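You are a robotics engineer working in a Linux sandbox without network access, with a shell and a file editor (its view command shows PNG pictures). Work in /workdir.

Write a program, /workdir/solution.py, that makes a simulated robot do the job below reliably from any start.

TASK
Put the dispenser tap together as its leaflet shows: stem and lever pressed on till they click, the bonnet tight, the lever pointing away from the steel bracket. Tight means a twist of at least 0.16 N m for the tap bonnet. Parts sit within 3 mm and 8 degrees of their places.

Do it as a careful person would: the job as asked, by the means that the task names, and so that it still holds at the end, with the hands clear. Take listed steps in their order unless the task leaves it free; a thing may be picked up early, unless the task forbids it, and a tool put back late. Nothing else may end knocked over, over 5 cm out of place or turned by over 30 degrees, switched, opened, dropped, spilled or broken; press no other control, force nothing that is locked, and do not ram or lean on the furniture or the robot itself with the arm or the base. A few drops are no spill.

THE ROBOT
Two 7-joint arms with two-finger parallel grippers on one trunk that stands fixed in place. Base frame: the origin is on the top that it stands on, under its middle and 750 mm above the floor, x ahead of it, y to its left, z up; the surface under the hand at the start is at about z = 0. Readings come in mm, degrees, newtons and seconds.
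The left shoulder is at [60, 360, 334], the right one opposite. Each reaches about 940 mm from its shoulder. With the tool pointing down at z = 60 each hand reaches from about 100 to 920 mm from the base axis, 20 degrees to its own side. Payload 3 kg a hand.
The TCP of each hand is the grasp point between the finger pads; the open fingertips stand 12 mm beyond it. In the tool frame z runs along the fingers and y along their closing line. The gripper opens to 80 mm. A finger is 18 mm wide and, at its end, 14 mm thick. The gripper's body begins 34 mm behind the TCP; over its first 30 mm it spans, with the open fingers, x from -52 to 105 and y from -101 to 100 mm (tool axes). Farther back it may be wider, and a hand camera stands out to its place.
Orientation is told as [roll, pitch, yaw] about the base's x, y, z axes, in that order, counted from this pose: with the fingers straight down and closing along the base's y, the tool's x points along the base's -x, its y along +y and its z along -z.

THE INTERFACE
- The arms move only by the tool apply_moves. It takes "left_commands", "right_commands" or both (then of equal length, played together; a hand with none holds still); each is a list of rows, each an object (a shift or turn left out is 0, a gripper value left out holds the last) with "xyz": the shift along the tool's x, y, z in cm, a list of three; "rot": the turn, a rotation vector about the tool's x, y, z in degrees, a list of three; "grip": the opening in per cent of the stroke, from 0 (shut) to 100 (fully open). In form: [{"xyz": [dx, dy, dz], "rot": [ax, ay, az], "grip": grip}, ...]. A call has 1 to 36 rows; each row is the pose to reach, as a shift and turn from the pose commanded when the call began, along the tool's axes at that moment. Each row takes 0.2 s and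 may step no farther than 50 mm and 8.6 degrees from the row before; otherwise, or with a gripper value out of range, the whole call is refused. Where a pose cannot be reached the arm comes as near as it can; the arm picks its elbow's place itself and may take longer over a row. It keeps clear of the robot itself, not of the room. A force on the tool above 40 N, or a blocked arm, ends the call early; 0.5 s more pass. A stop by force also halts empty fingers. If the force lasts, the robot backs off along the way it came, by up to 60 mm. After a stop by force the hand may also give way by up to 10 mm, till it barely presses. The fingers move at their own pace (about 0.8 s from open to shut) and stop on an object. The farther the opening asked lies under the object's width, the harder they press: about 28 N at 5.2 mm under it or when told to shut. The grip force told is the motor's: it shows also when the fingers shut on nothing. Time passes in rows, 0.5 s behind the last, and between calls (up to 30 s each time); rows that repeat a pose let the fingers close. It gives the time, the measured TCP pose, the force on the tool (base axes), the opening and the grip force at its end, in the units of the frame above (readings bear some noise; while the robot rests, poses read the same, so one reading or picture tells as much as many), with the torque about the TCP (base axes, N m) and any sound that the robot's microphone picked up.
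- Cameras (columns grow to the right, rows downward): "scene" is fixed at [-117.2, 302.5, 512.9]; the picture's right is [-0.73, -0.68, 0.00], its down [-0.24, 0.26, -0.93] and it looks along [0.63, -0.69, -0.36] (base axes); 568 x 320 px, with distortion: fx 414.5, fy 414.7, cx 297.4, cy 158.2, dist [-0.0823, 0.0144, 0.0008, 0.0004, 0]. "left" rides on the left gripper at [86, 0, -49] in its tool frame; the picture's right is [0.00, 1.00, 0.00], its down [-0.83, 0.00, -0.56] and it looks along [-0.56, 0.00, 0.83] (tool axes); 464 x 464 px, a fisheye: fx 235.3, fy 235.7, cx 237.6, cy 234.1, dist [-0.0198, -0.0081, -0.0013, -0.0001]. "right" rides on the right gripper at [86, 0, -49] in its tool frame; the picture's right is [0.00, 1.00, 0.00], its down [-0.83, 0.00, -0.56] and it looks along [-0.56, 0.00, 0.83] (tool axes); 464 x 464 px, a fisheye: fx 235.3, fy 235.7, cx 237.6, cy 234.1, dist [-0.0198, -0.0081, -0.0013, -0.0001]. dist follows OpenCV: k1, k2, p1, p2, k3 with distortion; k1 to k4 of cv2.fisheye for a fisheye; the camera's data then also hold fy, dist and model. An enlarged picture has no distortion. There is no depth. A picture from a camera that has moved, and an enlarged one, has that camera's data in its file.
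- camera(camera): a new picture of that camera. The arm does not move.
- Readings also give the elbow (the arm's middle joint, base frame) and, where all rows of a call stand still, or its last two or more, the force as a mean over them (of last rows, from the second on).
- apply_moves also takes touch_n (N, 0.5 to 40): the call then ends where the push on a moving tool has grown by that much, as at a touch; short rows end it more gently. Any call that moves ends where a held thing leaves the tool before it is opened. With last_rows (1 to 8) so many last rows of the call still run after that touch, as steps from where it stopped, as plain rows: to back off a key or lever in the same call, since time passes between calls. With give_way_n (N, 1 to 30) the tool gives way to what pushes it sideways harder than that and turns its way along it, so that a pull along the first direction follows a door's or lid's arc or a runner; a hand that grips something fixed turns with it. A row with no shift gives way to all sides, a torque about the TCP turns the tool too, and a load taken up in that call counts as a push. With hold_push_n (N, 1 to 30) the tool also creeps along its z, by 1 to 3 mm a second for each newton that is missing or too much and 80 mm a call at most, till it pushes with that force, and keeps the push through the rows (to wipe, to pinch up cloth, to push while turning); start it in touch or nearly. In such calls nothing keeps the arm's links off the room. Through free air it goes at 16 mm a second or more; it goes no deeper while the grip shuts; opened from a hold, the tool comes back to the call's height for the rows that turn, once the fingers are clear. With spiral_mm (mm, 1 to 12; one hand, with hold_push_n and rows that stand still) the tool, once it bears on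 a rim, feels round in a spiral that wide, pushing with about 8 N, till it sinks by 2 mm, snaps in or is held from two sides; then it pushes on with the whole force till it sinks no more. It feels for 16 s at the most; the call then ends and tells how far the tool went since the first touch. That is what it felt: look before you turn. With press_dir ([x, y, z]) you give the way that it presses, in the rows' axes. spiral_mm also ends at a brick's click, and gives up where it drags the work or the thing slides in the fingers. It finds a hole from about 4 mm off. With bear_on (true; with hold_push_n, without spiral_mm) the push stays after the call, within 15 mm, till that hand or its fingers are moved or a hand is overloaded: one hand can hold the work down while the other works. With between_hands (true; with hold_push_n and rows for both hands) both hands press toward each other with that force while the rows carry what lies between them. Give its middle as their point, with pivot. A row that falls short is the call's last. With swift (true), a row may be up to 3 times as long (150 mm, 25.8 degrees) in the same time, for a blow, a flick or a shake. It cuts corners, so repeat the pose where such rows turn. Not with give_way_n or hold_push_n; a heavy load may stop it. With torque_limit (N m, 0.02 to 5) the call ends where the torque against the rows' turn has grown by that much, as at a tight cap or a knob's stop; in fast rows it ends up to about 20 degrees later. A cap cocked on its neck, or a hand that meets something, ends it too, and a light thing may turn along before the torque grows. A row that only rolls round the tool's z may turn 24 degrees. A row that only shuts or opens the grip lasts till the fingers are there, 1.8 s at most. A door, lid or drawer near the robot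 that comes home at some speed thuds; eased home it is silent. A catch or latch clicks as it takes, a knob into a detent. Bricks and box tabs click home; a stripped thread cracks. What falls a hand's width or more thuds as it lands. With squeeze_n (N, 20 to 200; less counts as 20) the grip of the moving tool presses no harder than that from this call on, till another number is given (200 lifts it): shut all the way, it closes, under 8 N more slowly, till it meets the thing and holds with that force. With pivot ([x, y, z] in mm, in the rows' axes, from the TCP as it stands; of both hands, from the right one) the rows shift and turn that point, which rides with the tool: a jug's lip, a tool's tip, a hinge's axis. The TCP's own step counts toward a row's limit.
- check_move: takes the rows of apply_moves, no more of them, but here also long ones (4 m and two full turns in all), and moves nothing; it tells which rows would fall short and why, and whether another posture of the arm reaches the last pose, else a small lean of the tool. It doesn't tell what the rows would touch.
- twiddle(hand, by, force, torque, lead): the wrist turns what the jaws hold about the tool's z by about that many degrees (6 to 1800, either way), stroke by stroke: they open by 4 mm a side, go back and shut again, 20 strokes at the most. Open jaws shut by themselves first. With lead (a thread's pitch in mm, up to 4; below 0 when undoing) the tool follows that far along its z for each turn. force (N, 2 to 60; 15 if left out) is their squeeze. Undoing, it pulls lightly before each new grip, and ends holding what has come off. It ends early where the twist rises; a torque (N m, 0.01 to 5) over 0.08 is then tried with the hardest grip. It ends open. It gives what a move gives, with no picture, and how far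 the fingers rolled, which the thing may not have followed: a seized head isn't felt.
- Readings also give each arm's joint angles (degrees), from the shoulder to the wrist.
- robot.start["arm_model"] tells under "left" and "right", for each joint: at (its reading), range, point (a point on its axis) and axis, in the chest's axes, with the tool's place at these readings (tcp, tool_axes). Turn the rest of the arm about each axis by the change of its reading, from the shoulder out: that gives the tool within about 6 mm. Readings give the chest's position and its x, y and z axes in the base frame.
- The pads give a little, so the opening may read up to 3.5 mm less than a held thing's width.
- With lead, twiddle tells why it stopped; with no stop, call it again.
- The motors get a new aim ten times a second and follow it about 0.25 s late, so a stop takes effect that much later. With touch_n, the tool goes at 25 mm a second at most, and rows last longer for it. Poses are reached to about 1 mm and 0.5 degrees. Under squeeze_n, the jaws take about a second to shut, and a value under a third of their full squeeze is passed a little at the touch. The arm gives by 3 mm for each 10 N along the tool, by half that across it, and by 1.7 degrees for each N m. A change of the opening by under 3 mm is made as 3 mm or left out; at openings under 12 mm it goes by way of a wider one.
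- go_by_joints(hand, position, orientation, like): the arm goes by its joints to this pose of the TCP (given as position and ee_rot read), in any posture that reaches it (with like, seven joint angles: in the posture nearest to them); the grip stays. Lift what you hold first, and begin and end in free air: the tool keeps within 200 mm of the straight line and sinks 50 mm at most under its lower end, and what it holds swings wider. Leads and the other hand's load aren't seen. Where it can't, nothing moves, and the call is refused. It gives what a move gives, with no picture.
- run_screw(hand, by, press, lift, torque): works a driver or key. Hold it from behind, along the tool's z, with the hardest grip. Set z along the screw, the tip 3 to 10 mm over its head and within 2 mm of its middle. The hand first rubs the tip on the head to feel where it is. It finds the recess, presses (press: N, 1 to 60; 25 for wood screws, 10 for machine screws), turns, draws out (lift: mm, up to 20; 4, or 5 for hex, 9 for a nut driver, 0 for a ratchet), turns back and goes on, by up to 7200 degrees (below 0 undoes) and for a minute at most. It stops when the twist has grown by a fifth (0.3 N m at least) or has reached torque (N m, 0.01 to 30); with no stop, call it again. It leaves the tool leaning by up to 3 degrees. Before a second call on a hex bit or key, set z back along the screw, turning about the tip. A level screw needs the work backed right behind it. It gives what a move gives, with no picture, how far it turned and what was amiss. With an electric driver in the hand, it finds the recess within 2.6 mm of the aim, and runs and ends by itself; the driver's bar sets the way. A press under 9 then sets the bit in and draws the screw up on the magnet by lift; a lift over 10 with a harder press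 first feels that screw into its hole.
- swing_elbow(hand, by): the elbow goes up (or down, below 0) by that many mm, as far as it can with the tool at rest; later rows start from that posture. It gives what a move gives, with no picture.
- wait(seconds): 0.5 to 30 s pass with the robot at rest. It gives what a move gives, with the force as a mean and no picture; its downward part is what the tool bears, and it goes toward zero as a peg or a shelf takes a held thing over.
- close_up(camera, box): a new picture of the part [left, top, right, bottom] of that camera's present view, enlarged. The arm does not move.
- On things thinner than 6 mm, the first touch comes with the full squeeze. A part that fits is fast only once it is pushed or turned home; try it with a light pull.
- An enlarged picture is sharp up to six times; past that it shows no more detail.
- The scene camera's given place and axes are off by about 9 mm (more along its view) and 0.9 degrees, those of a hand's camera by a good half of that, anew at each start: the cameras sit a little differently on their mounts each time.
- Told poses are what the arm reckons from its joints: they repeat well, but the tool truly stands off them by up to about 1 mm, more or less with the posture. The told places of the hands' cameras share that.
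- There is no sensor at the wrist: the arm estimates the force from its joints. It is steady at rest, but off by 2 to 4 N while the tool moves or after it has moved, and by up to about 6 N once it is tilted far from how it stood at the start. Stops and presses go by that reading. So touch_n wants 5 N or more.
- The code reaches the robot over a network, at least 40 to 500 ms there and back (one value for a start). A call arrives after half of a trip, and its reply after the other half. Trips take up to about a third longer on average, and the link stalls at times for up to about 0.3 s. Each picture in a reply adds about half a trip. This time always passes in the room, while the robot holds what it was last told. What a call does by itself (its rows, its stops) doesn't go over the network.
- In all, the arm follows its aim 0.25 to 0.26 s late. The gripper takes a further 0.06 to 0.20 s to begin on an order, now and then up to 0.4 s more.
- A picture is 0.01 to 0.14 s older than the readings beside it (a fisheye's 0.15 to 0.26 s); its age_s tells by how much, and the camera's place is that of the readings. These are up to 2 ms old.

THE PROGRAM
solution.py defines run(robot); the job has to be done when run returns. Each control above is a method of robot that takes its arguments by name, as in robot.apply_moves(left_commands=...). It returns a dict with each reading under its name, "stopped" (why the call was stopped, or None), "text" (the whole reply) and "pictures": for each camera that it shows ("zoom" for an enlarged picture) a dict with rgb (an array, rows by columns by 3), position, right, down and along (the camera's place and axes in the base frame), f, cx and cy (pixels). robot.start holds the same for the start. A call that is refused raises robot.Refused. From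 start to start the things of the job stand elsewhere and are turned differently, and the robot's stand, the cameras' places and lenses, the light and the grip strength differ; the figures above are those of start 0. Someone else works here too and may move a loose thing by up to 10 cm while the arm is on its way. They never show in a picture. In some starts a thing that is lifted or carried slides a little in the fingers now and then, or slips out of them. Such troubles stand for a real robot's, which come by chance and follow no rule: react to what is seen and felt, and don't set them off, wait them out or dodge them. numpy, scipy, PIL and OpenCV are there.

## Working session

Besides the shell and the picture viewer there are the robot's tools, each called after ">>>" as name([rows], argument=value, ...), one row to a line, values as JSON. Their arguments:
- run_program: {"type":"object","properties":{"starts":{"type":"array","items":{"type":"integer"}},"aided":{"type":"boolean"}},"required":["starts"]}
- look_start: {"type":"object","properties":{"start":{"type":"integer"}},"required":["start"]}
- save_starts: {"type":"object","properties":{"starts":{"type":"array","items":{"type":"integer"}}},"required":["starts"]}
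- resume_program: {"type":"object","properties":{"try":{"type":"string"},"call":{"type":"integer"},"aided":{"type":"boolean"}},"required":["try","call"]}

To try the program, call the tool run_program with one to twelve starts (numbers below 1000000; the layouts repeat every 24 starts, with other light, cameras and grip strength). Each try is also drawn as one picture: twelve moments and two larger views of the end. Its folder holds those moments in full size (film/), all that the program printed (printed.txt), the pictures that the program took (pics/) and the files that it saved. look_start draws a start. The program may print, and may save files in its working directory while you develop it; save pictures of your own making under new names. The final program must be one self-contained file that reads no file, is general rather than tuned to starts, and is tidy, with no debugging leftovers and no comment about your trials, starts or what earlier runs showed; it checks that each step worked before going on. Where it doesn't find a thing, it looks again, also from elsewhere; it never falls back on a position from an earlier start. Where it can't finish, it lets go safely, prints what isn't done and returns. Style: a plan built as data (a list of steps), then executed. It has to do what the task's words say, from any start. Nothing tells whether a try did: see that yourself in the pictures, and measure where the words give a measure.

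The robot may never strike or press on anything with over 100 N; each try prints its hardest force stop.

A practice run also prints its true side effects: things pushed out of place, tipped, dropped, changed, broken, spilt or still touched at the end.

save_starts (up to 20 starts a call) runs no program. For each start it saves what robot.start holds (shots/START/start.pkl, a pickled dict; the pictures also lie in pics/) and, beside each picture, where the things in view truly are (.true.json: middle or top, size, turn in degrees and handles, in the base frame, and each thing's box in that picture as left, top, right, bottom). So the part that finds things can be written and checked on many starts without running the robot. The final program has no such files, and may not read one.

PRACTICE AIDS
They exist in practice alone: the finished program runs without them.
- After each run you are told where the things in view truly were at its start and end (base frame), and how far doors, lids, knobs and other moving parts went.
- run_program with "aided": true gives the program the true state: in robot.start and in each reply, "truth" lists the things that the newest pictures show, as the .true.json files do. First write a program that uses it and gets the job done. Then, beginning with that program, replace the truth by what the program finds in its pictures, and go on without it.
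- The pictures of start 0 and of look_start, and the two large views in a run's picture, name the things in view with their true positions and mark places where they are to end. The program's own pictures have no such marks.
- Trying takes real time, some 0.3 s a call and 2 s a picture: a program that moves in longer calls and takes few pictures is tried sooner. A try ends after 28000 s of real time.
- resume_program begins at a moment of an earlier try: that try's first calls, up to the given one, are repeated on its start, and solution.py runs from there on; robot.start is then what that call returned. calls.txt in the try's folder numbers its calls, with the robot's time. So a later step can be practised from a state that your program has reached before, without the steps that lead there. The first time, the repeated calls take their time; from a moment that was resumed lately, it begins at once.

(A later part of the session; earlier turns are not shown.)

```bash
cd /workdir; cat src/g_arm.py src/h_eye.py src/i_survey.py
```

```text
# ---------------------------------------------------------------- moving the arm

DOWN = np.diag([-1.0, 1, -1])


def tool_axes(roll, pitch, yaw):
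    return Rotation.from_euler("xyz", [roll, pitch, yaw], degrees=True).as_matrix() @ DOWN


class Arm:
    """The right arm: its latest readings and its moves."""

    def __init__(self, robot):
        self.robot = robot
        self.note(robot.start)

    def note(self, reply):
        self.tool = pose(reply["right_position"], tool_axes(*reply["right_ee_rot"]))
        self.joints = np.array(reply["right_joint angles"])
        self.force = np.array(reply["right_wrist_force"])
        self.torque = np.array(reply["right_torque"])
        self.opening = reply["right_opening"]
        self.stopped, self.text = reply["stopped"], reply["text"]

    def rows(self, tools, opening=None):
        steps = [inverse(self.tool) @ tool for tool in tools]
        grip = {} if opening is None else {"grip": float(np.clip(opening / 0.8, 0, 100))}
        return [{"xyz": (s[:3, 3] / 10).tolist(), "rot": turn_of(s[:3, :3]).tolist(), **grip} for s in steps]

    def play(self, tools, opening=None, **options):
        self.note(self.robot.apply_moves(right_commands=self.rows(tools, opening), **options))

    def move(self, goal, step=12.0, **options):
        """Goes straight to the pose, step mm to a row."""
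        step = max(step, np.linalg.norm(goal[:3, 3] - self.tool[:3, 3]) / 32)
        self.play(between(self.tool, goal, step, 5) + [goal] * 2, **options)

    def settle(self, goal):
        """Goes to the pose and corrects what is left over."""
        for _ in range(3):
            self.move(goal, 6)
            if abs(difference(self.tool, goal)).max() < 0.25:
                break

    def open(self, opening, **options):
        self.play([self.tool] * 2, opening, **options)

    def take_posture(self, joints):
        tool = tool_at(joints)
        orientation = Rotation.from_matrix(tool[:3, :3] @ DOWN).as_euler("xyz", degrees=True)
        self.note(self.robot.go_by_joints(hand="right", position=tool[:3, 3].tolist(),
                                          orientation=orientation.tolist(), like=joints.tolist()))


# ---------------------------------------------------------------- the hand's camera

class Pads:
    """The edges of the finger pads that the camera sees, as a model in the tool's frame."""

    LINES = np.array([((6.73, 2.04, 11.05), (7.2, 8.54, 10.84)), ((-8.82, 1.01, -5.55), (-8.71, 7.01, -5.75)),
                      ((8.89, 9.48, -5), (8.77, 9.49, 8)), ((7.51, 8.05, -6.11), (-7.5, 8.08, -6.11)),
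                      ((-8.71, 0.06, -5.5), (-8.6, 0, -1.01))])

    def seen(self, view, frame):
        runs = (self.LINES[:, 1] - self.LINES[:, 0]).repeat(10, axis=0)
        points = np.linspace(self.LINES[:, 0], self.LINES[:, 1], 10, axis=1).reshape(-1, 3) + Y * view.opening / 2
        points, runs = (np.vstack([a, a * (1, -1, 1)]) for a in (points, runs))
        shown = view.frames(carry(frame, points))
        return points[shown], unit(runs[shown]), np.linalg.norm(runs[shown], axis=1) / 9


def aimed(place, target, yaw):
    """The tool's pose that has the camera at the place, looking at the target, its picture's foot toward yaw."""
    along = unit(np.subtract(target, place))
    right = unit(np.cross(heading(yaw), along))
    return pose(place, np.c_[right, np.cross(along, right), along]) @ inverse(MOUNT)


class Eye:
    """Takes pictures with the right hand's camera and keeps the estimate of how it is mounted."""

    def __init__(self, robot, arm):
        self.robot, self.arm, self.mount = robot, arm, MOUNT
        self.lens = View(robot.start["pictures"]["right"], np.eye(4), 80, np.eye(4))

    def view(self, picture):
        axes = np.c_[picture["right"], picture["down"], picture["along"]] @ MOUNT[:3, :3].T
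        tool = pose(self.arm.tool[:3, 3], Rotation.from_matrix(axes).as_matrix())
        return View(picture, tool, self.arm.opening, self.mount)

    def wide(self):
        return self.view(self.robot.camera(camera="right")["pictures"]["right"])

    def patch(self, middle, half):
        """An enlarged picture of a square of sight lines, given by their slopes to the camera's axis."""
        corners = box(middle[0] + half * np.array([-1, 1]), middle[1] + half * np.array([-1, 1]), [1])
        u, v = self.lens.project(corners).T.reshape(2, 2, 2)
        last = len(self.lens.rgb) - 1
        left, top = np.clip([u[0].max(), v[:, 0].max()], 0, last - 24)
        right, bottom = np.clip([u[1].min(), v[:, 1].min()], [left + 24, top + 24], last)
        reply = self.robot.close_up(camera="right", box=[int(round(a)) for a in (left, top, right, bottom)])
        return self.view(reply["pictures"]["zoom"])

    def close(self, points, border):
        """An enlarged picture of the points, with a border of so many mm."""
        points = carry(inverse(self.arm.tool @ self.mount), points)
        depth = np.maximum(points[:, 2:], 20)
        slopes = np.clip(points[:, :2] / depth, -1.3, 1.3)
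        low, high = (slopes - border / depth).min(0), (slopes + border / depth).max(0)
        return self.patch((low + high) / 2, max((high - low).max() / 2, 0.17))

    def place_by_pads(self, views):
        """Finds where the camera sits from pictures of the fingers; gives the share of their edges that fits."""
        local = [View(view.picture, np.eye(4), view.opening, MOUNT) for view in views]
        sight = unit(-MOUNT[:3, 3])
        sideways = grid(9, 0.9) @ np.array([Y, np.cross(sight, Y), sight])
        found = search(Pads(), local, [pose(sight * d) for d in range(-21, 22, 2)], sideways, 0.9, 4)
        frame, support = max((fit(Pads(), local, f, springs(20, 20, 20, 0.01, 0.01, 0.01), [2, 1.2, 0.8, 0.5, 0.4])
                              for f in found), key=lambda result: result[1])
        self.mount = inverse(frame) @ MOUNT
        return support


# ---------------------------------------------------------------- surveying the table

# Where the camera stands, what it looks at, and how it is turned.
STATIONS = (((290, -240, 400), (330, -340, 0), 25), ((270, -350, 400), (330, -440, 0), -20),
            ((450, -380, 400), (340, -400, 0), 0))
TILES, TILE_HALF = list(itertools.product((-0.62, 0, 0.62), (-0.35, 0.27))), 0.36
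# Maps of the table have one cell to the millimetre, rows along x and columns along y.
MAP_CORNER, MAP_SIZE = np.array([60, -820]), (600, 860)


def map_points(height, step=1):
    x, y = np.meshgrid(*[c + np.arange(0, n, step) for c, n in zip(MAP_CORNER, MAP_SIZE)], indexing="ij")
    return np.dstack([x, y, np.full(x.shape, height)]).astype(float)


def enlarged(coarse):
    """A map of every fifth cell, drawn out to all cells."""
    cells = (map_points(0)[..., 1::-1] - MAP_CORNER[::-1]) / 5
    return sample(coarse.astype(np.float32), cells)


def cell_of(points):
    return np.round(np.asarray(points)[..., :2] - MAP_CORNER).astype(int)


class Station:
    """The pictures from one standpoint, and the map of the table that they give.

    colours are logarithms, zero for the table's middle tone.
    """

    def __init__(self, wide, tiles):
        self.wide, self.tiles = wide, tiles
        points = map_points(0, 5)
        pixels = wide.project(points)
        coarse = sample(wide.rgb, pixels) + 1.0
        total, weight = sample(wide.rgb, enlarged(pixels)).astype(np.float32) / 10, np.full(MAP_SIZE, 0.1, np.float32)
        for tile in tiles:
            pixels, inside = tile.project(points), tile.frames(points)
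            if inside.sum() > 100:
                gain = np.median(coarse[inside] / (sample(tile.rgb, pixels)[inside] + 1.0), axis=0)
                pixels = enlarged(np.clip(pixels, -500, 1000))
                share = np.clip(np.minimum(pixels, len(tile.rgb) - 1 - pixels).min(2), 0, 40)
                total += sample(tile.rgb, pixels) * (share[..., None] * gain).astype(np.float32)
                weight += share
        shown = wide.shows(points.reshape(-1, 3)).reshape(points.shape[:2])
        self.shown = enlarged(ndimage.binary_erosion(shown, iterations=3, border_value=1)) > 0.99
        sharp = np.log(total / weight[..., None] + 8)
        self.colours = cv2.GaussianBlur(sharp, (0, 0), 1)
        self.texture = np.clip(abs((sharp - self.colours).mean(2)) / 0.06 - 0.3, 0, 1)
        self.colours -= np.median(self.colours[self.shown & (weight > 1)], axis=0)
        slope = np.linalg.norm([cv2.Sobel(self.colours, cv2.CV_32F, *d) / 8 for d in ((1, 0), (0, 1))], axis=(0, 3))
        self.edges = np.clip(slope / 0.04 - 0.5, 0, 1)
        self.open = self.shown.copy()

    def shadow(self, points, height=0.0):
        """Where the points show on the map of the level at that height."""
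        eye = self.wide.eye
        return eye + (points - eye) * (eye[2] - height) / np.maximum(eye[2] - points[:, 2:], 30)

    def cover(self, clouds, frame, border):
        """The cells of the map that convex solids hide."""
        mask = np.zeros(MAP_SIZE, np.uint8)
        for cloud in clouds:
            cells = cell_of(self.shadow(carry(frame, cloud)))[:, ::-1]
            cv2.fillConvexPoly(mask, cv2.convexHull(cells.astype(np.int32)), 1)
        return cv2.dilate(mask, cv2.getStructuringElement(cv2.MORPH_ELLIPSE, (2 * border + 1,) * 2)) > 0

    def block(self, clouds, frame, border):
        self.open &= ~self.cover(clouds, frame, border)

    def mute(self, model, frame):
        """Weakens a known thing's edges in the map."""
        mask = np.zeros(MAP_SIZE, np.uint8)
        for row, column in cell_of(self.shadow(carry(frame, model.seen(self.wide, frame)[0]))):
            cv2.circle(mask, (int(column), int(row)), 3, 1, -1)
        self.texture[mask > 0] *= 0.5

    def cue(self, part):
        """Where the map has the look of the part."""
        red, green, blue = np.moveaxis(self.colours, 2, 0)
        if part is CUP:
            return red - green > 0.4
        if part is LEVER:
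            return blue - red > 0.6
        if part is STEM:
            around = cv2.morphologyEx(green, cv2.MORPH_CLOSE, np.ones((25, 25), np.uint8))
            return np.clip((around - green) / 0.4 - 0.5, 0, 1) * (abs(red - blue) < 0.3) * cv2.blur(self.edges, (9, 9))
        if part is BONNET:
            around = cv2.morphologyEx(blue, cv2.MORPH_OPEN, np.ones((51, 51), np.uint8))
            return np.clip((blue - around) / 0.3 - 0.5, 0, 1) * (abs(red - blue) < 0.3) * (cv2.blur(self.edges, (15, 15)) > 0.1)
        return self.texture

    def tiles_of(self, points):
        return [tile for tile in self.tiles if tile.frames(points).any()]

    def best_tile(self, point):
        return min(self.tiles, key=lambda tile: abs(tile.project(point) - len(tile.rgb) / 2).max())


def blend(maps, masks):
    """The mean of one map from each station, over those that see a cell; what only one sees counts half."""
    return (np.array(maps) * masks).sum(0) / np.maximum(np.sum(masks, axis=0), 2)


def best_line(evidence, slopes, length):
    """The best stretch of that length nearly along the map's rows: mean evidence, middle cell, slope."""
    rows, columns = evidence.shape
    best = []
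    for slope in slopes:
        shear = np.array([[1, 0, 0], [slope, 1, -slope * columns / 2]])
        sheared = cv2.warpAffine(evidence.astype(np.float32), shear, (columns, rows),
                                 flags=cv2.INTER_LINEAR | cv2.WARP_INVERSE_MAP)
        means = cv2.blur(sheared, (length, 1), borderType=cv2.BORDER_CONSTANT)
        row, column = np.unravel_index(means.argmax(), means.shape)
        best.append((means.max(), np.array([row + slope * (column - columns / 2), column]), slope))
    return max(best, key=lambda line: line[0])


def find_wall(stations):
    """The pose of the wall on the right: origin on its foot, y into the room."""
    def dark_line(station):
        grey = cv2.GaussianBlur(station.colours.mean(2), (0, 0), sigmaX=1, sigmaY=4)
        return np.clip((np.roll(grey, 6, 1) + np.roll(grey, -6, 1) - 2 * grey) / 0.12, 0, 1)

    evidence = blend([dark_line(s) for s in stations], [s.shown for s in stations])[:, :int(SHOULDER[1] - 100 - MAP_CORNER[1])]
    strength, cell, slope = best_line(evidence.T, np.arange(-0.2, 0.2, 0.005), 400)
    if strength < 0.35:
        raise Failed("the wall's foot is not to be seen")
    return pose([*(cell[::-1] + MAP_CORNER), 0], turn(Z * np.degrees(np.arctan(slope))))


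def find_leaflet(stations):
    """The pose of the leaflet that stands behind the work."""
    def brightening(station):
        grey = cv2.GaussianBlur(station.colours[..., 0], (0, 0), sigmaX=4, sigmaY=1)
        return np.clip((np.roll(grey, -2, 0) - np.maximum(np.roll(grey, 2, 0), np.roll(grey, 5, 0))) / 0.12, 0, 1)

    evidence = blend([brightening(s) for s in stations], [s.shown for s in stations])
    evidence[:300] = 0
    strength, cell, slope = best_line(evidence, np.arange(-0.5, 0.5, 0.008), 420)
    if strength < 0.25:
        raise Failed("the leaflet's foot is not to be seen")
    frame = pose([*(cell + MAP_CORNER), 0], turn(-Z * np.degrees(np.arctan(slope))))
    views = [s.wide for s in stations]
    frame, = search(LEAFLET, views, [frame], np.outer(np.arange(-40, 41, 2), frame[:3, 1]), 2.5, 1)
    return fit(LEAFLET, views, frame, springs(2, 10, 0.1, 0.1, 0.1, 0.5), [6, 4, 3])[0]


def last(result):
    return result[-1]


def peaks(cue, count, apart, least):
    """Places on the table where a map is highest."""
    cue, found = cue.copy(), []
    while len(found) < count and cue.max() > least:
        cell = np.unravel_index(cue.argmax(), cue.shape)
        found.append(np.r_[cell + MAP_CORNER, 0.0])
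        cv2.circle(cue, (int(cell[1]), int(cell[0])), apart, 0, -1)
    return found


def wood_patches(stations):
    """The corners of a rectangle round each wooden thing."""
    warmth = blend([s.colours[..., :2].mean(2) - s.colours[..., 2] > 0.25 for s in stations], [s.shown for s in stations])
    wood = cv2.morphologyEx((warmth > 0.45).astype(np.uint8), cv2.MORPH_OPEN, np.ones((9, 9), np.uint8))
    outlines = cv2.findContours(wood, cv2.RETR_EXTERNAL, cv2.CHAIN_APPROX_SIMPLE)[0]
    return [np.c_[cv2.boxPoints(cv2.minAreaRect(o))[:, ::-1] + MAP_CORNER, np.zeros(4)]
            for o in outlines if cv2.contourArea(o) > 2500]


def fit_board(stations, corners):
    """The pose of the parts board in a wooden patch, and the share of its edges that fits."""
    long = max(corners[1] - corners[0], corners[2] - corners[1], key=np.linalg.norm)
    views = [tile for s in stations for tile in s.tiles_of(np.vstack([corners, corners.mean(0)]))]
    guesses = [pose(corners.mean(0), turn(Z * (yaw_of(long) + by))) for by in (-6, 0, 6)]
    stiffness = springs(9, 9, 2, 0.5, 0.5, 5)
    frame, _ = fit(BOARD, views, search(BOARD, views, guesses, grid(24, 3), 3, 1)[0], stiffness, [6, 4, 2])
    return max((fit(BOARD, views, spun(frame, side), stiffness, [2, 1.5, 1]) for side in (0, 180)), key=last)


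def find_tap(stations, patches):
    """The pose of the tap's body on its bracket, and the pictures that show it."""
    woods = [np.vstack([corners, corners + 25 * Z]) for corners in patches]
    busy = blend([s.edges for s in stations], [s.open & ~s.cover(woods, np.eye(4), 10) for s in stations])
    busy = cv2.GaussianBlur(busy, (0, 0), 18)
    for place in peaks(busy, 4, 60, 0.02):
        views = [s.best_tile(place + 30 * Z) for s in stations]
        guesses = search(TAP, views, [pose(place, turn(Z * yaw)) for yaw in range(0, 360, 10)], grid(42, 3), 3, 3)
        frame, support = max((fit(TAP, views, g, springs(9, 9, 3, 0.3, 0.3, 9), [5, 3, 2, 1.5, 1]) for g in guesses), key=last)
        if support > 0.3:
            return frame, [tile for s in stations for tile in s.tiles_of(carry(frame, TAP.points))]
    raise Failed("the tap's body is not to be seen")


def calibrate(mount, tap, tap_views, pad_views):
    """Refines the camera's mount and the tap's pose together, from pictures of the tap and of the fingers."""
    def through(view, thing):
        return view.camera @ inverse(view.tool @ thing[0]) @ thing[1]

    sightings = [(v, TAP, lambda m, t, v=v: through(v, (m, t))) for v in tap_views]
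    sightings += [(v, Pads(), lambda m, t, v=v: through(v, (m, v.tool))) for v in pad_views]
    (mount, tap), _ = adjust(sightings, [mount, tap], springs(9, 9, 9, 0.7, 0.7, 0.7, 9, 9, 0.3, 0.05, 0.05, 3),
                                   [3, 2, 1.5, 1, 1, 0.7, 0.5], [mount, pose(tap[:3, 3] * (1, 1, 0), turn(Z * yaw_of(tap[:3, 0])))])
    return mount, tap


def fit_part(part, views, guess, reach, tilt):
    return fit(part.shape, views, guess, springs(9, 9, max(tilt / 3, 0.3), tilt, tilt, 30), [reach, 2, 1.3, 1, 0.7, 0.7])


def or_leaning(part, views, frame, support):
    """The fit of a part at rest, or, where that is poor, the fit of a leaning one if it is clearly better."""
    if support > part.sure:
        return frame, support
    leaning_frame, leaning_support = fit_part(part, views, fit_part(part, views, frame, 4, 30)[0], 2, 30)
    return max((frame, support), (leaning_frame, leaning_support - 0.08), key=last)


def locate_resting(part, views, place, levels, up):
    """The likeliest pose of a part that lies near the place with that side up, and how well it fits."""
    yaws = [0] if part.round and abs(up[2]) > 0.99 else range(0, 360, 12)
    guesses = [part.resting(up, yaw, (*place[:2], level)) for yaw in yaws for level in levels]
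    guesses = search(part.shape, views, guesses, grid(15, 1.5), 1.5, 4)
    return or_leaning(part, views, *max((fit_part(part, views, g, 3, 0.5) for g in guesses), key=last))


def locate_any(part, views, place, levels):
    """The same for a part that has fallen over or leans on something."""
    heights = np.arange(0, levels[-1] - levels[0] + 8, 3.5)
    slants = [np.eye(3)] if part.round else [turn(Z * roll) for roll in range(0, 360, 20)]
    guesses = [part.lying(turn(Z * yaw) @ turn(Y * tilt) @ slant, (*place[:2], levels[0]))
               for tilt in range(0, 181, 18) for slant in slants
               for yaw in np.linspace(0, 360, int(20 * np.sin(np.radians(tilt))) + 1, endpoint=False)]
    guesses = search(part.shape, views, guesses, grid(12.5, 2.5, heights), 2.5, 90)
    guesses = search(part.shape, views, guesses, grid(2.4, 1.2, (-2.4, -1.2, 0, 1.2, 2.4)), 1.2, 10)
    frame, support = max((fit_part(part, views, g, 5, 15) for g in guesses), key=last)
    found = [locate_resting(part, views, place, levels, up) for up in part.rests]
    return max([found[0], (frame, support - 0.08)] + [(f, s - 0.04) for f, s in found[1:]], key=last)


def fit_held(part, view, guess, grip):
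    """The pose of a part between the fingers, where it may have slid or swivelled, and how well it fits."""
    axes, point = view.tool[:3, :3], carry(guess, grip.point)
    guess = shifted(guess, -axes[:, 1] * ((point - view.tool[:3, 3]) @ axes[:, 1]))
    guesses = [pivoted(guess, point, turn(by * axes[:, 1])) for by in range(-30, 31, 6)]
    guesses = [guess] + search(part.shape, [view], guesses, grid(6, 1) @ axes.T[[0, 2, 1]], 1, 3)
    outer = np.kron(np.eye(2), axes)
    stiffness = outer @ springs(3, 1, 2, 3, 10, 5) @ outer.T
    return max((fit(part.shape, [view], g, stiffness, [2, 1.3, 1, 0.7, 0.5, 0.5]) for g in guesses), key=last)


class World:
    """What stands on the table: the obstacles and the poses of the loose parts."""

    def __init__(self):
        self.tap, self.board, self.fixed, self.places, self.seated = None, None, [], {}, []

    def read_room(self, stations):
        """Finds the wall and the leaflet; gives the wooden patches between them."""
        wall, leaflet = find_wall(stations), find_leaflet(stations)
        self.fixed = [Solid([box((-400, 1400), (-1400, 900), (-200, 0))]),
                      Solid([box((-900, 900), (-300, 0), (0, 1500))], wall, 3),
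                      Solid([LEAFLET_BULK], leaflet, 4), Solid([TRUNK])]
        for station in stations:
            station.block([LEAFLET_BULK], leaflet, 8)
            station.block([box((-900, 900), (-900, 0), [0])], wall, 5)
            station.block([lathe((90, 0), (75, 250)) + SHOULDER * (1, 1, 0), TRUNK], np.eye(4), 12)
        return wood_patches(stations)

    def read(self, stations):
        """Finds all that can have moved."""
        boards = [(None, 0.35)]
        for corners in self.read_room(stations):
            if corners[:, 1].min() < self.tap[1, 3] + 60:
                boards.append(fit_board(stations, corners))
                continue
            x, y, _ = corners.min(0)
            other_kit = [box((x, 900), (y, 900), (0, 140)), box((x - 40, 900), (y + 110, 900), (0, 280))]
            self.fixed.append(Solid(other_kit, margin=5))
            for station in stations:
                station.block(other_kit[:1], np.eye(4), 10)
        self.board = max(boards, key=last)[0]
        self.fixed.append(Solid(TAP_BULK, self.tap, 1.5))
        if self.board is not None:
            self.fixed.append(Solid([BOARD.clouds[0], *PEGS], self.board, 0.5))
        self.read_parts(stations)

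    def levels(self, place):
        """The heights that a part near that place may lie on."""
        if self.board is None:
            return [0.0]
        outside = (abs(carry(inverse(self.board), place)) - BOARD.points.max(0))[:2].max()
        return [level for level, possible in ((0.0, outside > -22), (BOARD_TOP, outside < 22)) if possible]

    def blockers(self, but=None):
        things = [(TAP, self.tap), (BOARD, self.board)] + [(p.shape, frame) for p, frame in self.places.items() if p is not but]
        return [(shape, frame) for shape, frame in things if frame is not None]

    def solids(self, but=None):
        return self.fixed + [Solid(part.bulk, frame, 1) for part, frame in self.places.items() if part is not but]

    def seat(self, part):
        """The part's pose in the finished tap; the lever points away from the bracket."""
        return spun(shifted(self.tap, part.seat * Z), 180)

    def read_parts(self, stations):
        """Finds as many of the loose parts as it can, the most striking first."""
        self.places = {part: self.places[part] for part in self.seated}
        for station in stations:
            station.block(TAP_BULK[:4], self.tap, 3)
            station.mute(TAP, self.tap)
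            if self.board is not None:
                station.mute(BOARD, self.board)
        for part in self.seated + [part for part in (LEVER, CUP, STEM, BONNET, SPRING) if part not in self.seated]:
            frame = self.places[part] if part in self.seated else self.find(part, stations)
            if frame is not None:
                self.places[part] = frame
                for station in stations:
                    station.block(part.bulk, frame, 4)

    def find(self, part, stations):
        cue = blend([s.cue(part) for s in stations], [s.open for s in stations])
        cue = cv2.GaussianBlur(cue, (0, 0), part.radius / 2)
        eye = np.mean([s.wide.eye for s in stations], axis=0)
        places = [place + (eye - place) * (np.mean(self.levels(place)) + 9) / eye[2]
                  for place in peaks(cue, 4, int(part.radius) + 8, max(0.6 * cue.max(), 0.05))]
        for usual, least in ((True, part.sure), (False, part.sure - 0.15)):
            for place in places:
                views = [s.best_tile(place) for s in stations]
                for view in views:
                    view.blockers[1:] = self.blockers()
                frame, support = (locate_resting(part, views, place, self.levels(place), part.rests[0]) if usual
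                                  else locate_any(part, views, place, self.levels(place)))
                if support > least:
                    return frame
        return None
```

```bash
cd /workdir; cat src/j_plan.py src/k_hand.py dbg.py ex6.py
```

```text
# ---------------------------------------------------------------- planning grips and ways

HOVER, TRAVEL_GAP = 45.0, 18.0
NOTHING = (np.inf, None)


def cheapest(options, price):
    """The best of (least cost, option) pairs; price gives an option's further cost and what comes of it."""
    best = NOTHING
    for least, option in sorted(options, key=lambda pair: pair[0]):
        if least >= best[0]:
            break
        further, result = price(option)
        if least + further < best[0]:
            best = (least + further, result)
    return best


def strain(solids, path):
    """For each posture, a cost for being near a joint's limit or an obstacle."""
    ease = np.minimum(np.minimum(joint_room(path), 171 - path[:, 3]), 20)
    room = np.minimum(links_gap(solids, path), 25)
    cost = 25 / np.maximum(ease, 1) - 1.25 + 30 / (np.maximum(room, 0) + 5) - 1
    return np.where((ease > 3.5) & (room > 0), cost, np.inf)


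def posture_for(solids, tools, near):
    """The cost of the handiest posture from which the arm can follow the tool poses, and that posture."""
    found = postures(tools[-1], 5)
    if not len(found):
        return NOTHING
    costs, changes = strain(solids, found), np.maximum(abs(found - near).max(1) - 60, 0) / 60

    def price(index):
        path = np.vstack([found[index], *follow(found[index], tools[-2::-1])])
        jerk = abs(np.diff(path, axis=0)).max(initial=0)
        return strain(solids, path).max() - costs[index] + max(jerk - 8, 0), path[-1]

    return cheapest([(costs[i] + changes[i], i) for i in np.argsort(costs + changes)[:18:3]], price)


class Reach:
    """A way for the hand to come down to a pose: from where, in which posture and how far open."""

    def __init__(self, goal, hover, joints, opening):
        self.goal, self.hover, self.joints, self.opening = goal, hover, joints, opening


def descent(tool, up, heights):
    return [shifted(tool, up * height) for height in heights]


def opening_round(part, frame, tools):
    """The opening at which the fingers just pass the part at those poses."""
    local = carry_each(np.array([inverse(tool) @ frame for tool in tools]), part.skin)
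    return 2 * abs(local[(abs(local[..., 0]) < 11) & (local[..., 2] < 13.5), 1]).max(initial=0)


def reach_for(solids, tool, up, widths, give, near):
    """The cost and the way of coming down to the tool's pose, stopping short by up to give where it must.

    widths are the opening on the part and the least that passes it.
    """
    for play in (10, 5):
        opening = min(widths[1] + play, 80)
        if hand_gap(solids, descent(tool, up, [give, give + HOVER]), opening) < 0.4:
            continue
        lifts = (lift for lift in np.arange(0, give + 0.1, 0.25 if give <= 3 else 1)
                 if min(hand_gap(solids, descent(tool, up, [lift]), w) for w in (widths[0], opening)) >= 0.4)
        lift = next(lifts, None)
        if lift is None:
            continue
        room = min(hand_gap(solids, descent(tool, up, lift + np.array([4, 10, 18, 30, HOVER])), opening), 4.4)
        if room < (2.5 if play > 5 else 0.4):
            continue
        tools = descent(tool, up, lift + np.linspace(HOVER, 0, 4))
        cost, joints = posture_for(solids, tools, near)
        return cost + (10 - play) / 4 + (4.4 - room) + lift / give, Reach(tools[-1], tools[0], joints, opening)
    return NOTHING


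def spins(part, frame):
    """The poses that are the same to a part."""
    if not part.round:
        return [frame]
    up = frame[2, :3] if abs(frame[2, 2]) < 0.995 else frame[0, :3]
    return [spun(frame, yaw_of(up) + spin) for spin in range(0, 360, 15)]


def holds(part, frame, grip, twists):
    """The tool's poses that have a lying part in that grip, each with a cost for its slant."""
    for same in spins(part, frame):
        tool = same @ grip.tool
        lean, skew = angle(tool[:3, 2], -Z), abs(90 - angle(tool[:3, 1], Z))
        if lean < 62 and skew < 42:
            for twist in twists:
                yield lean / 20 + skew / 8 + abs(twist) / 6, pivoted(tool, carry(same, grip.point), turn(twist * Z))


def reach_on_table(solids, part, frame, grip, tool, give, near):
    up = unit(Z - tool[:3, 1] * tool[2, 1])
    passing = opening_round(part, frame, descent(tool, up, range(0, 25, 3)))
    return reach_for(solids, tool, up, (grip.width, max(passing, grip.width)), give, near)


def plan_fitting(solids, part, seat, grip, near):
    """The cost and the way of putting a part in that grip into the tap."""
    tools = [same @ grip.tool for same in spins(part, seat)]
    if angle(tools[0][:3, 2], -Z) > 100 or abs(tools[0][2, 1]) > 0.7:
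        return NOTHING
    low_camera = max(45 - carry(tools[0], MOUNT[:3, 3])[2] + tools[0][2, 3], 0) / 10
    return cheapest([(low_camera, tool) for tool in tools],
                    lambda tool: reach_for(solids, tool, Z, (grip.width,) * 2, max(part.fall, 0.1), near))


def plan_pick(solids, part, frame, onward, near):
    """The cost of the best grip on a lying part, with that grip and the way to it; onward prices a grip's use."""
    def price(option):
        grip, tool = option
        if onward(grip) == np.inf:
            return NOTHING
        cost, reach = reach_on_table(solids, part, frame, grip, tool, grip.give, near)
        return cost + onward(grip), (grip, reach)

    return cheapest([(grip.cost + cost, (grip, tool)) for grip in part.grips
                     for cost, tool in holds(part, frame, grip, grip.twists)], price)


def route(solids, start, goal, points, room):
    """Postures that lead from one to the other while the arm, and points that ride on the tool, keep clear."""
    def gaps(path):
        return np.minimum(links_gap(solids, path), gap(solids, carry_each(tool_at(path), points), room, TRAVEL_GAP))

    def free(a, b):
        path = np.linspace(a, b, int(abs(b - a).max() / 3) + 2)
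        needed = np.minimum((slack + 0.3 * abs(path[:, None] - ends).max(2)).min(1), TRAVEL_GAP)
        return all((gaps(path[k::4]) >= needed[k::4]).all() for k in range(min(len(path), 4)))

    ends = np.array([start, goal])
    slack = np.minimum(gaps(ends) - 2, 8)
    if free(start, goal):
        return [goal]
    chance, trees = np.random.default_rng(0), ([[start]], [[goal]])
    for spread in (8, 15, 20, 30, 30, 45, 45, 60, 60):
        vias = start + chance.uniform(0, 1, (150, 1)) * (goal - start) + chance.normal(0, spread, (150, 7))
        vias = vias[(joint_room(vias) > 5) & (vias[:, 3] < 165)]
        vias = vias[gaps(vias) >= TRAVEL_GAP] if len(vias) else vias
        for via in sorted(vias, key=lambda v: np.linalg.norm(ends - v, axis=1).sum())[:15]:
            ways = [next((way + [via] for way in tree if free(way[-1], via)), None) for tree in trees]
            if all(ways):
                return ways[0][1:] + ways[1][-2::-1]
            for tree, way in zip(trees, ways):
                tree.extend([way] if way else [])
    raise Failed("there is no clear way for the arm")


# ---------------------------------------------------------------- looking, picking and placing

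class Worker:
    """The right arm with its camera, its picture of the table and what it holds."""

    def __init__(self, robot):
        self.robot, self.arm, self.world = robot, Arm(robot), World()
        self.eye = Eye(robot, self.arm)
        self.part, self.grip = None, None

    def travel(self, joints):
        """Takes the arm to a posture by a way that is clear."""
        points, room = hand_points(self.arm.opening)
        if self.part is not None:
            held = carry(inverse(self.grip.tool), self.part.skin)
            points, room = np.vstack([points, held]), np.r_[room, np.zeros(len(held))]
        for goal in route(self.world.solids(), self.arm.joints, joints, points, room):
            start = self.arm.joints
            for posture in np.linspace(start, goal, int(abs(goal - start).max() / 45) + 2)[1:]:
                self.arm.take_posture(posture)
                if self.arm.stopped:
                    raise Failed("the arm met something on its way")

    def stand_at(self, station):
        found = postures(aimed(*station))
        found = found[(abs(found[:, 0]) < 90) & (abs(found[:, 2]) < 90)]
        joints = found[abs(link_frames(found)[:, 3, 1, 3] - SHOULDER[1] - 20).argmin()]
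        self.travel(joints) if self.world.fixed else self.arm.take_posture(joints)

    def pictures_from(self, station):
        self.stand_at(station)
        return self.eye.wide(), [self.eye.patch(middle, TILE_HALF) for middle in TILES]

    def pads_view(self):
        side = self.arm.opening / 2 + 10
        return self.eye.close(carry(self.arm.tool, box((-9, 9), (-side, side), (-6, 12))), 6)

    def first_survey(self):
        """Finds the tap and, with its help, the true seat of the camera; then all else."""
        pads = []
        for opening in (30, 80):
            self.arm.open(opening)
            pads.append(self.pads_view())
        pictures = []
        for station in STATIONS:
            pictures.append(self.pictures_from(station))
            pads.append(self.pads_view())
        views = pads + [view for wide, tiles in pictures for view in [wide, *tiles]]
        if self.eye.place_by_pads(pads) < 0.35:
            raise Failed("the fingers do not show as they should")
        for view in views:
            view.set_mount(self.eye.mount)
        stations = [Station(*p) for p in pictures]
        tap, tap_views = find_tap(stations, self.world.read_room(stations))
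        self.eye.mount, self.world.tap = calibrate(self.eye.mount, tap, tap_views, pads)
        for view in views:
            view.set_mount(self.eye.mount)
        self.world.read([Station(*p) for p in pictures])

    def survey(self):
        self.arm.open(80)
        self.world.read([Station(*self.pictures_from(station)) for station in STATIONS])

    def view_of(self, points, border, but):
        view = self.eye.close(points, border)
        view.blockers += self.world.blockers(but)
        return view

    def look_closely(self, part):
        """The pose of a lying part, from a close picture, or None if it is not where it was."""
        frame = self.world.places[part]
        middle = carry(frame, part.middle)
        views = [self.view_of(carry(frame, part.skin), 12, part)]
        guesses = [pivoted(frame, middle, turn(by * Z)) for by in (0, -8, 8)]
        guesses = search(part.shape, views, guesses, grid(6, 1), 1, 2)
        frame, support = max((fit_part(part, views, g, 2, 1.5) for g in guesses), key=last)
        frame, support = or_leaning(part, views, frame, support)
        return frame if support > part.sure - 0.15 else None

    def follow_part(self, part, reach):
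        """Moves the reach along with the part as a close look finds it; False if that is too far."""
        before, after = self.world.places[part], self.look_closely(part)
        if after is None:
            del self.world.places[part]
            return False
        self.world.places[part] = after
        shift = carry(after, part.middle) - carry(before, part.middle)
        axes = swing(before[:3, 2], after[:3, 2]) if part.round else after[:3, :3] @ before[:3, :3].T
        if np.linalg.norm(shift) > 5 or np.linalg.norm(turn_of(axes)) > 9:
            return False
        yawed = turn(Z * turn_of(axes)[2])
        reach.goal, reach.hover = (shifted(pivoted(tool, carry(before, part.middle), yawed), shift)
                                   for tool in (reach.goal, reach.hover))
        return True

    def grasp(self, part, grip, reach):
        """Comes down on the part, grips it and lifts it."""
        arm = self.arm
        arm.open(reach.opening)
        self.travel(reach.joints)
        if not self.follow_part(part, reach):
            raise Failed(f"the {part.name} is not where it was")
        arm.move(reach.hover)
        arm.move(nudged(reach.goal, difference(reach.goal, reach.hover) * 20 / HOVER))
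        if not self.follow_part(part, reach):
            arm.move(reach.hover)
            raise Failed(f"the {part.name} is not where it was")
        arm.settle(nudged(reach.goal, difference(reach.goal, reach.hover) * 18 / HOVER))
        arm.move(reach.goal, 3, touch_n=7)
        arm.open(grip.width - part.squeeze if part.squeeze else 0)
        self.part, self.grip = part, grip.like(inverse(self.world.places.pop(part)) @ arm.tool)
        arm.move(reach.hover, 6)

    def look_at_held(self):
        """Measures how the part sits in the fingers; gives the picture."""
        part, tool = self.part, self.arm.tool
        frame = tool @ inverse(self.grip.tool)
        view = self.view_of(carry(frame, part.skin), 12, part)
        frame, support = fit_held(part, view, frame, self.grip)
        self.grip = self.grip.like(inverse(frame) @ tool)
        return support


# ================================================================ development overlay
import pickle, time, traceback
np.set_printoptions(suppress=True,linewidth=200,precision=1)
LOG=open('log.txt','w')
def log(*a): print(*a,file=LOG); LOG.flush()
NCALL=[0]; CROPS=[]
def overlay(view,pairs,label):
    im=view.rgb.astype(np.float32); im=(255*np.clip(im/np.percentile(im,99.5),0,1)**0.7).astype(np.uint8)
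    for (model,frame),col in zip(pairs,((0,255,0),(255,0,255),(255,255,0))):
        for u in view.project(carry(frame,model.seen(view,frame)[0])):
            cv2.circle(im,(int(round(u[0]*16)),int(round(u[1]*16))),10,col,-1,cv2.LINE_AA,4)
    n=len(CROPS); CROPS.append(n)
    cv2.putText(im,'%d %s'%(n,label),(4,18),0,0.6,(0,0,0),4); cv2.putText(im,'%d %s'%(n,label),(4,18),0,0.6,(255,255,0),1)
    cv2.imwrite('o%03d.jpg'%n,im[...,::-1])
    pickle.dump(dict(pic={k:v for k,v in view.picture.items()},tool=view.tool,op=view.opening,camera=view.camera,frames=[f for m,f in pairs],label=label),open('o%03d.pkl'%n,'wb'))
    return n
class Spy:
    def __init__(s,r): s.r=r; s.start=r.start if 'right' in r.start.get('pictures',{}) else r.camera(camera='right'); s.Refused=r.Refused; s.truth={}
    def __getattr__(s,name):
        f=getattr(s.r,name)
        def g(**k):
            r=f(**k); NCALL[0]+=1
            for t in r.get('truth',[]) or []: s.truth[t['name']]=t
            if name not in('camera','close_up','check_move'):
                o={a:b for a,b in k.items() if a not in('right_commands','left_commands','hand','position','orientation','like')}
                x=[l for l in r['text'].split('\n') if l and not l.startswith(('left','right_','chest','clock','truth','right joints allow','stopped in'))]
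                q=np.array(r['right_joint angles']); dev=' dev %.0f'%abs(q-k['like']).max() if k.get('like') else ''
                log('#%d t%.0f'%(NCALL[0],r['clock']),name[:5],len(k.get('right_commands',[])),o or '','p',np.array(r['right_position']),'q',q.round().astype(int),'F',np.array(r['right_wrist_force']),'Tz',r['right_torque'][2],'op',r['right_opening'],r['right_grip_force'],dev,(r['stopped'] or '').replace('(right hand)','')[:75],' / '.join(x)[:400])
            return r
        return g
def pz(part,f): return '%s mid %s tilt %.1f az %.0f yaw %.1f'%(part.name,carry(f,part.middle),angle(f[:3,2],Z),yaw_of(f[:3,2]),yaw_of(f[:3,0]))
_fh=fit_held
def fit_held(part,view,guess,grip):
    f,s=_fh(part,view,guess,grip); n=overlay(view,[(part.shape,f)],'held %.2f'%s)
    a,b=inverse(view.tool)@guess,inverse(view.tool)@f
    log('  o%d held'%n,pz(part,f),'sup %.2f'%s,'point',carry(b,grip.point),'moved',carry(b,grip.point)-carry(a,grip.point),difference(a,b)[3:]); return f,s
_ol=or_leaning
def or_leaning(part,views,frame,support):
    f,s=_ol(part,views,frame,support)
    if len(views)==1: log('  o%d look'%overlay(views[0],[(part.shape,f)],'look %.2f'%s),pz(part,f),'sup %.2f'%s)
    return f,s
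_rd=World.read
def _read(self,st):
    _rd(self,st); log('SURVEY tap',self.tap[:3,3],*['\n    '+pz(p,f) for p,f in self.places.items()])
World.read=_read
def pitch_of(g): return round(float(np.degrees(np.arctan2(g.tool[2,0],-g.tool[2,2]))))
_gr=Worker.grasp
def _grasp(self,part,grip,reach):
    log('GRASP',part.name,'point',grip.point,'w',grip.width,'pitch',pitch_of(grip),'lean %.0f'%angle(reach.goal[:3,2],-Z),'goal',reach.goal[:3,3],'open %.1f'%reach.opening,'q',reach.joints.round())
    return _gr(self,part,grip,reach)
Worker.grasp=_grasp
import functools
def tru(w,n):
    t=w.robot.truth.get(n); log('  TRUTH',t and {k:t[k] for k in ('name','centre','tilt','yaw','foot_top_z') if k in t})
def fetch(w,p):
    S=w.world.solids(p); seat=w.world.seat(p)
    fitting=functools.cache(lambda g: plan_fitting(S,p,seat,g,w.arm.joints))
    c,(g,re)=plan_pick(S,p,w.world.places[p],lambda g: fitting(g)[0],w.arm.joints)
    w.grasp(p,g,re); w.look_at_held()
def aim(w,p,re,h):
    """held part h above its seat, lined up by one picture"""
    a=w.arm
    for k in range(2):
        seat=w.world.seat(p); f=a.tool@inverse(w.grip.tool)
        want=pose(seat[:3,3]+h*Z,swing(f[:3,2],Z)@f[:3,:3] if p.round else seat[:3,:3])
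        a.settle(want@w.grip.tool)
        f=a.tool@inverse(w.grip.tool)
        v=w.view_of(np.vstack([carry(f,p.skin),carry(w.world.tap,lathe((16,55),(16,RIM)))]),6,p)
        f,s=fit_held(p,v,f,w.grip); w.grip=w.grip.like(inverse(f)@a.tool)
        v.blockers=[v.blockers[0],(p.shape,f)]+[(q.shape,w.world.places[q]) for q in w.world.seated]
        t,s=fit(TAP,[v],w.world.tap,springs(2,2,0.5,0.05,0.05,0.3),[2,1.3,1,0.7,0.5])
        log('  o%d tap'%overlay(v,[(TAP,t)],'tap %.2f'%s),difference(w.world.tap,t),round(s,2)); w.world.tap=t
    seat=w.world.seat(p); f=a.tool@inverse(w.grip.tool)
    want=pose(seat[:3,3]+h*Z,swing(f[:3,2],Z)@f[:3,:3] if p.round else seat[:3,:3])
    a.settle(want@w.grip.tool)
def bring(w,p,h):
    c,re=plan_fitting(w.world.solids(p),p,w.world.seat(p),w.grip,w.arm.joints); log('FIT',c,re.goal[:3,3],re.joints.round())
    w.travel(re.joints); aim(w,p,re,h); return re
def snap(w,label):
    v=w.view_of(carry(w.world.tap,lathe((20,55),(20,105))),6,None); overlay(v,[],label)
    for n in ('seal cup','valve stem','tap spring','tap bonnet','blue tap lever'):
        if w.robot.truth.get(n) and w.robot.truth[n]['centre'][2]>40: tru(w,n)
def letgo(w,p,re):
    w.arm.open(re.opening); w.arm.move(shifted(w.arm.tool,Z*35),6); w.part=None
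    w.world.places[p]=w.world.seat(p); w.world.seated.append(p); snap(w,'after')
def low(w): return (w.arm.tool@inverse(w.grip.tool))[2,3]
def start(robot):
    robot=Spy(robot); w=Worker(robot)
    up=(400-robot.start['left_position'][2])/10
    robot.apply_moves(left_commands=[{'xyz':[0,0,-up*(i+1)/4]} for i in range(4)]); robot.go_by_joints(hand='left',position=[500,250,400],orientation=[0,0,0])
    w.first_survey(); return w
def run(robot):
    w=start(robot); a=w.arm
    fetch(w,CUP); re=bring(w,CUP,30); a.move(shifted(a.tool,Z*(re.goal[2,3]-a.tool[2,3])),3,touch_n=7); letgo(w,CUP,re)
    fetch(w,STEM); re=bring(w,STEM,16)
    a.move(shifted(a.tool,-Z*20),2,touch_n=6); log('low',low(w)); snap(w,'touch')
    for k in range(6):
        a.play([shifted(a.tool,-Z*1.5)]*3); log('low',low(w))
        if abs(a.force).max()>30: break
    snap(w,'pressed'); letgo(w,STEM,re)
    fetch(w,SPRING); re=bring(w,SPRING,32); a.move(shifted(a.tool,Z*(re.goal[2,3]-a.tool[2,3])),3,touch_n=7); letgo(w,SPRING,re)
    pickle.dump((w.eye.mount,w.world.tap,w.world.board,[(s.shape.clouds,s.margin) for s in w.world.fixed],{p.name:f for p,f in w.world.places.items()}),open('state.pkl','wb'))
    log('calls',NCALL)
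```

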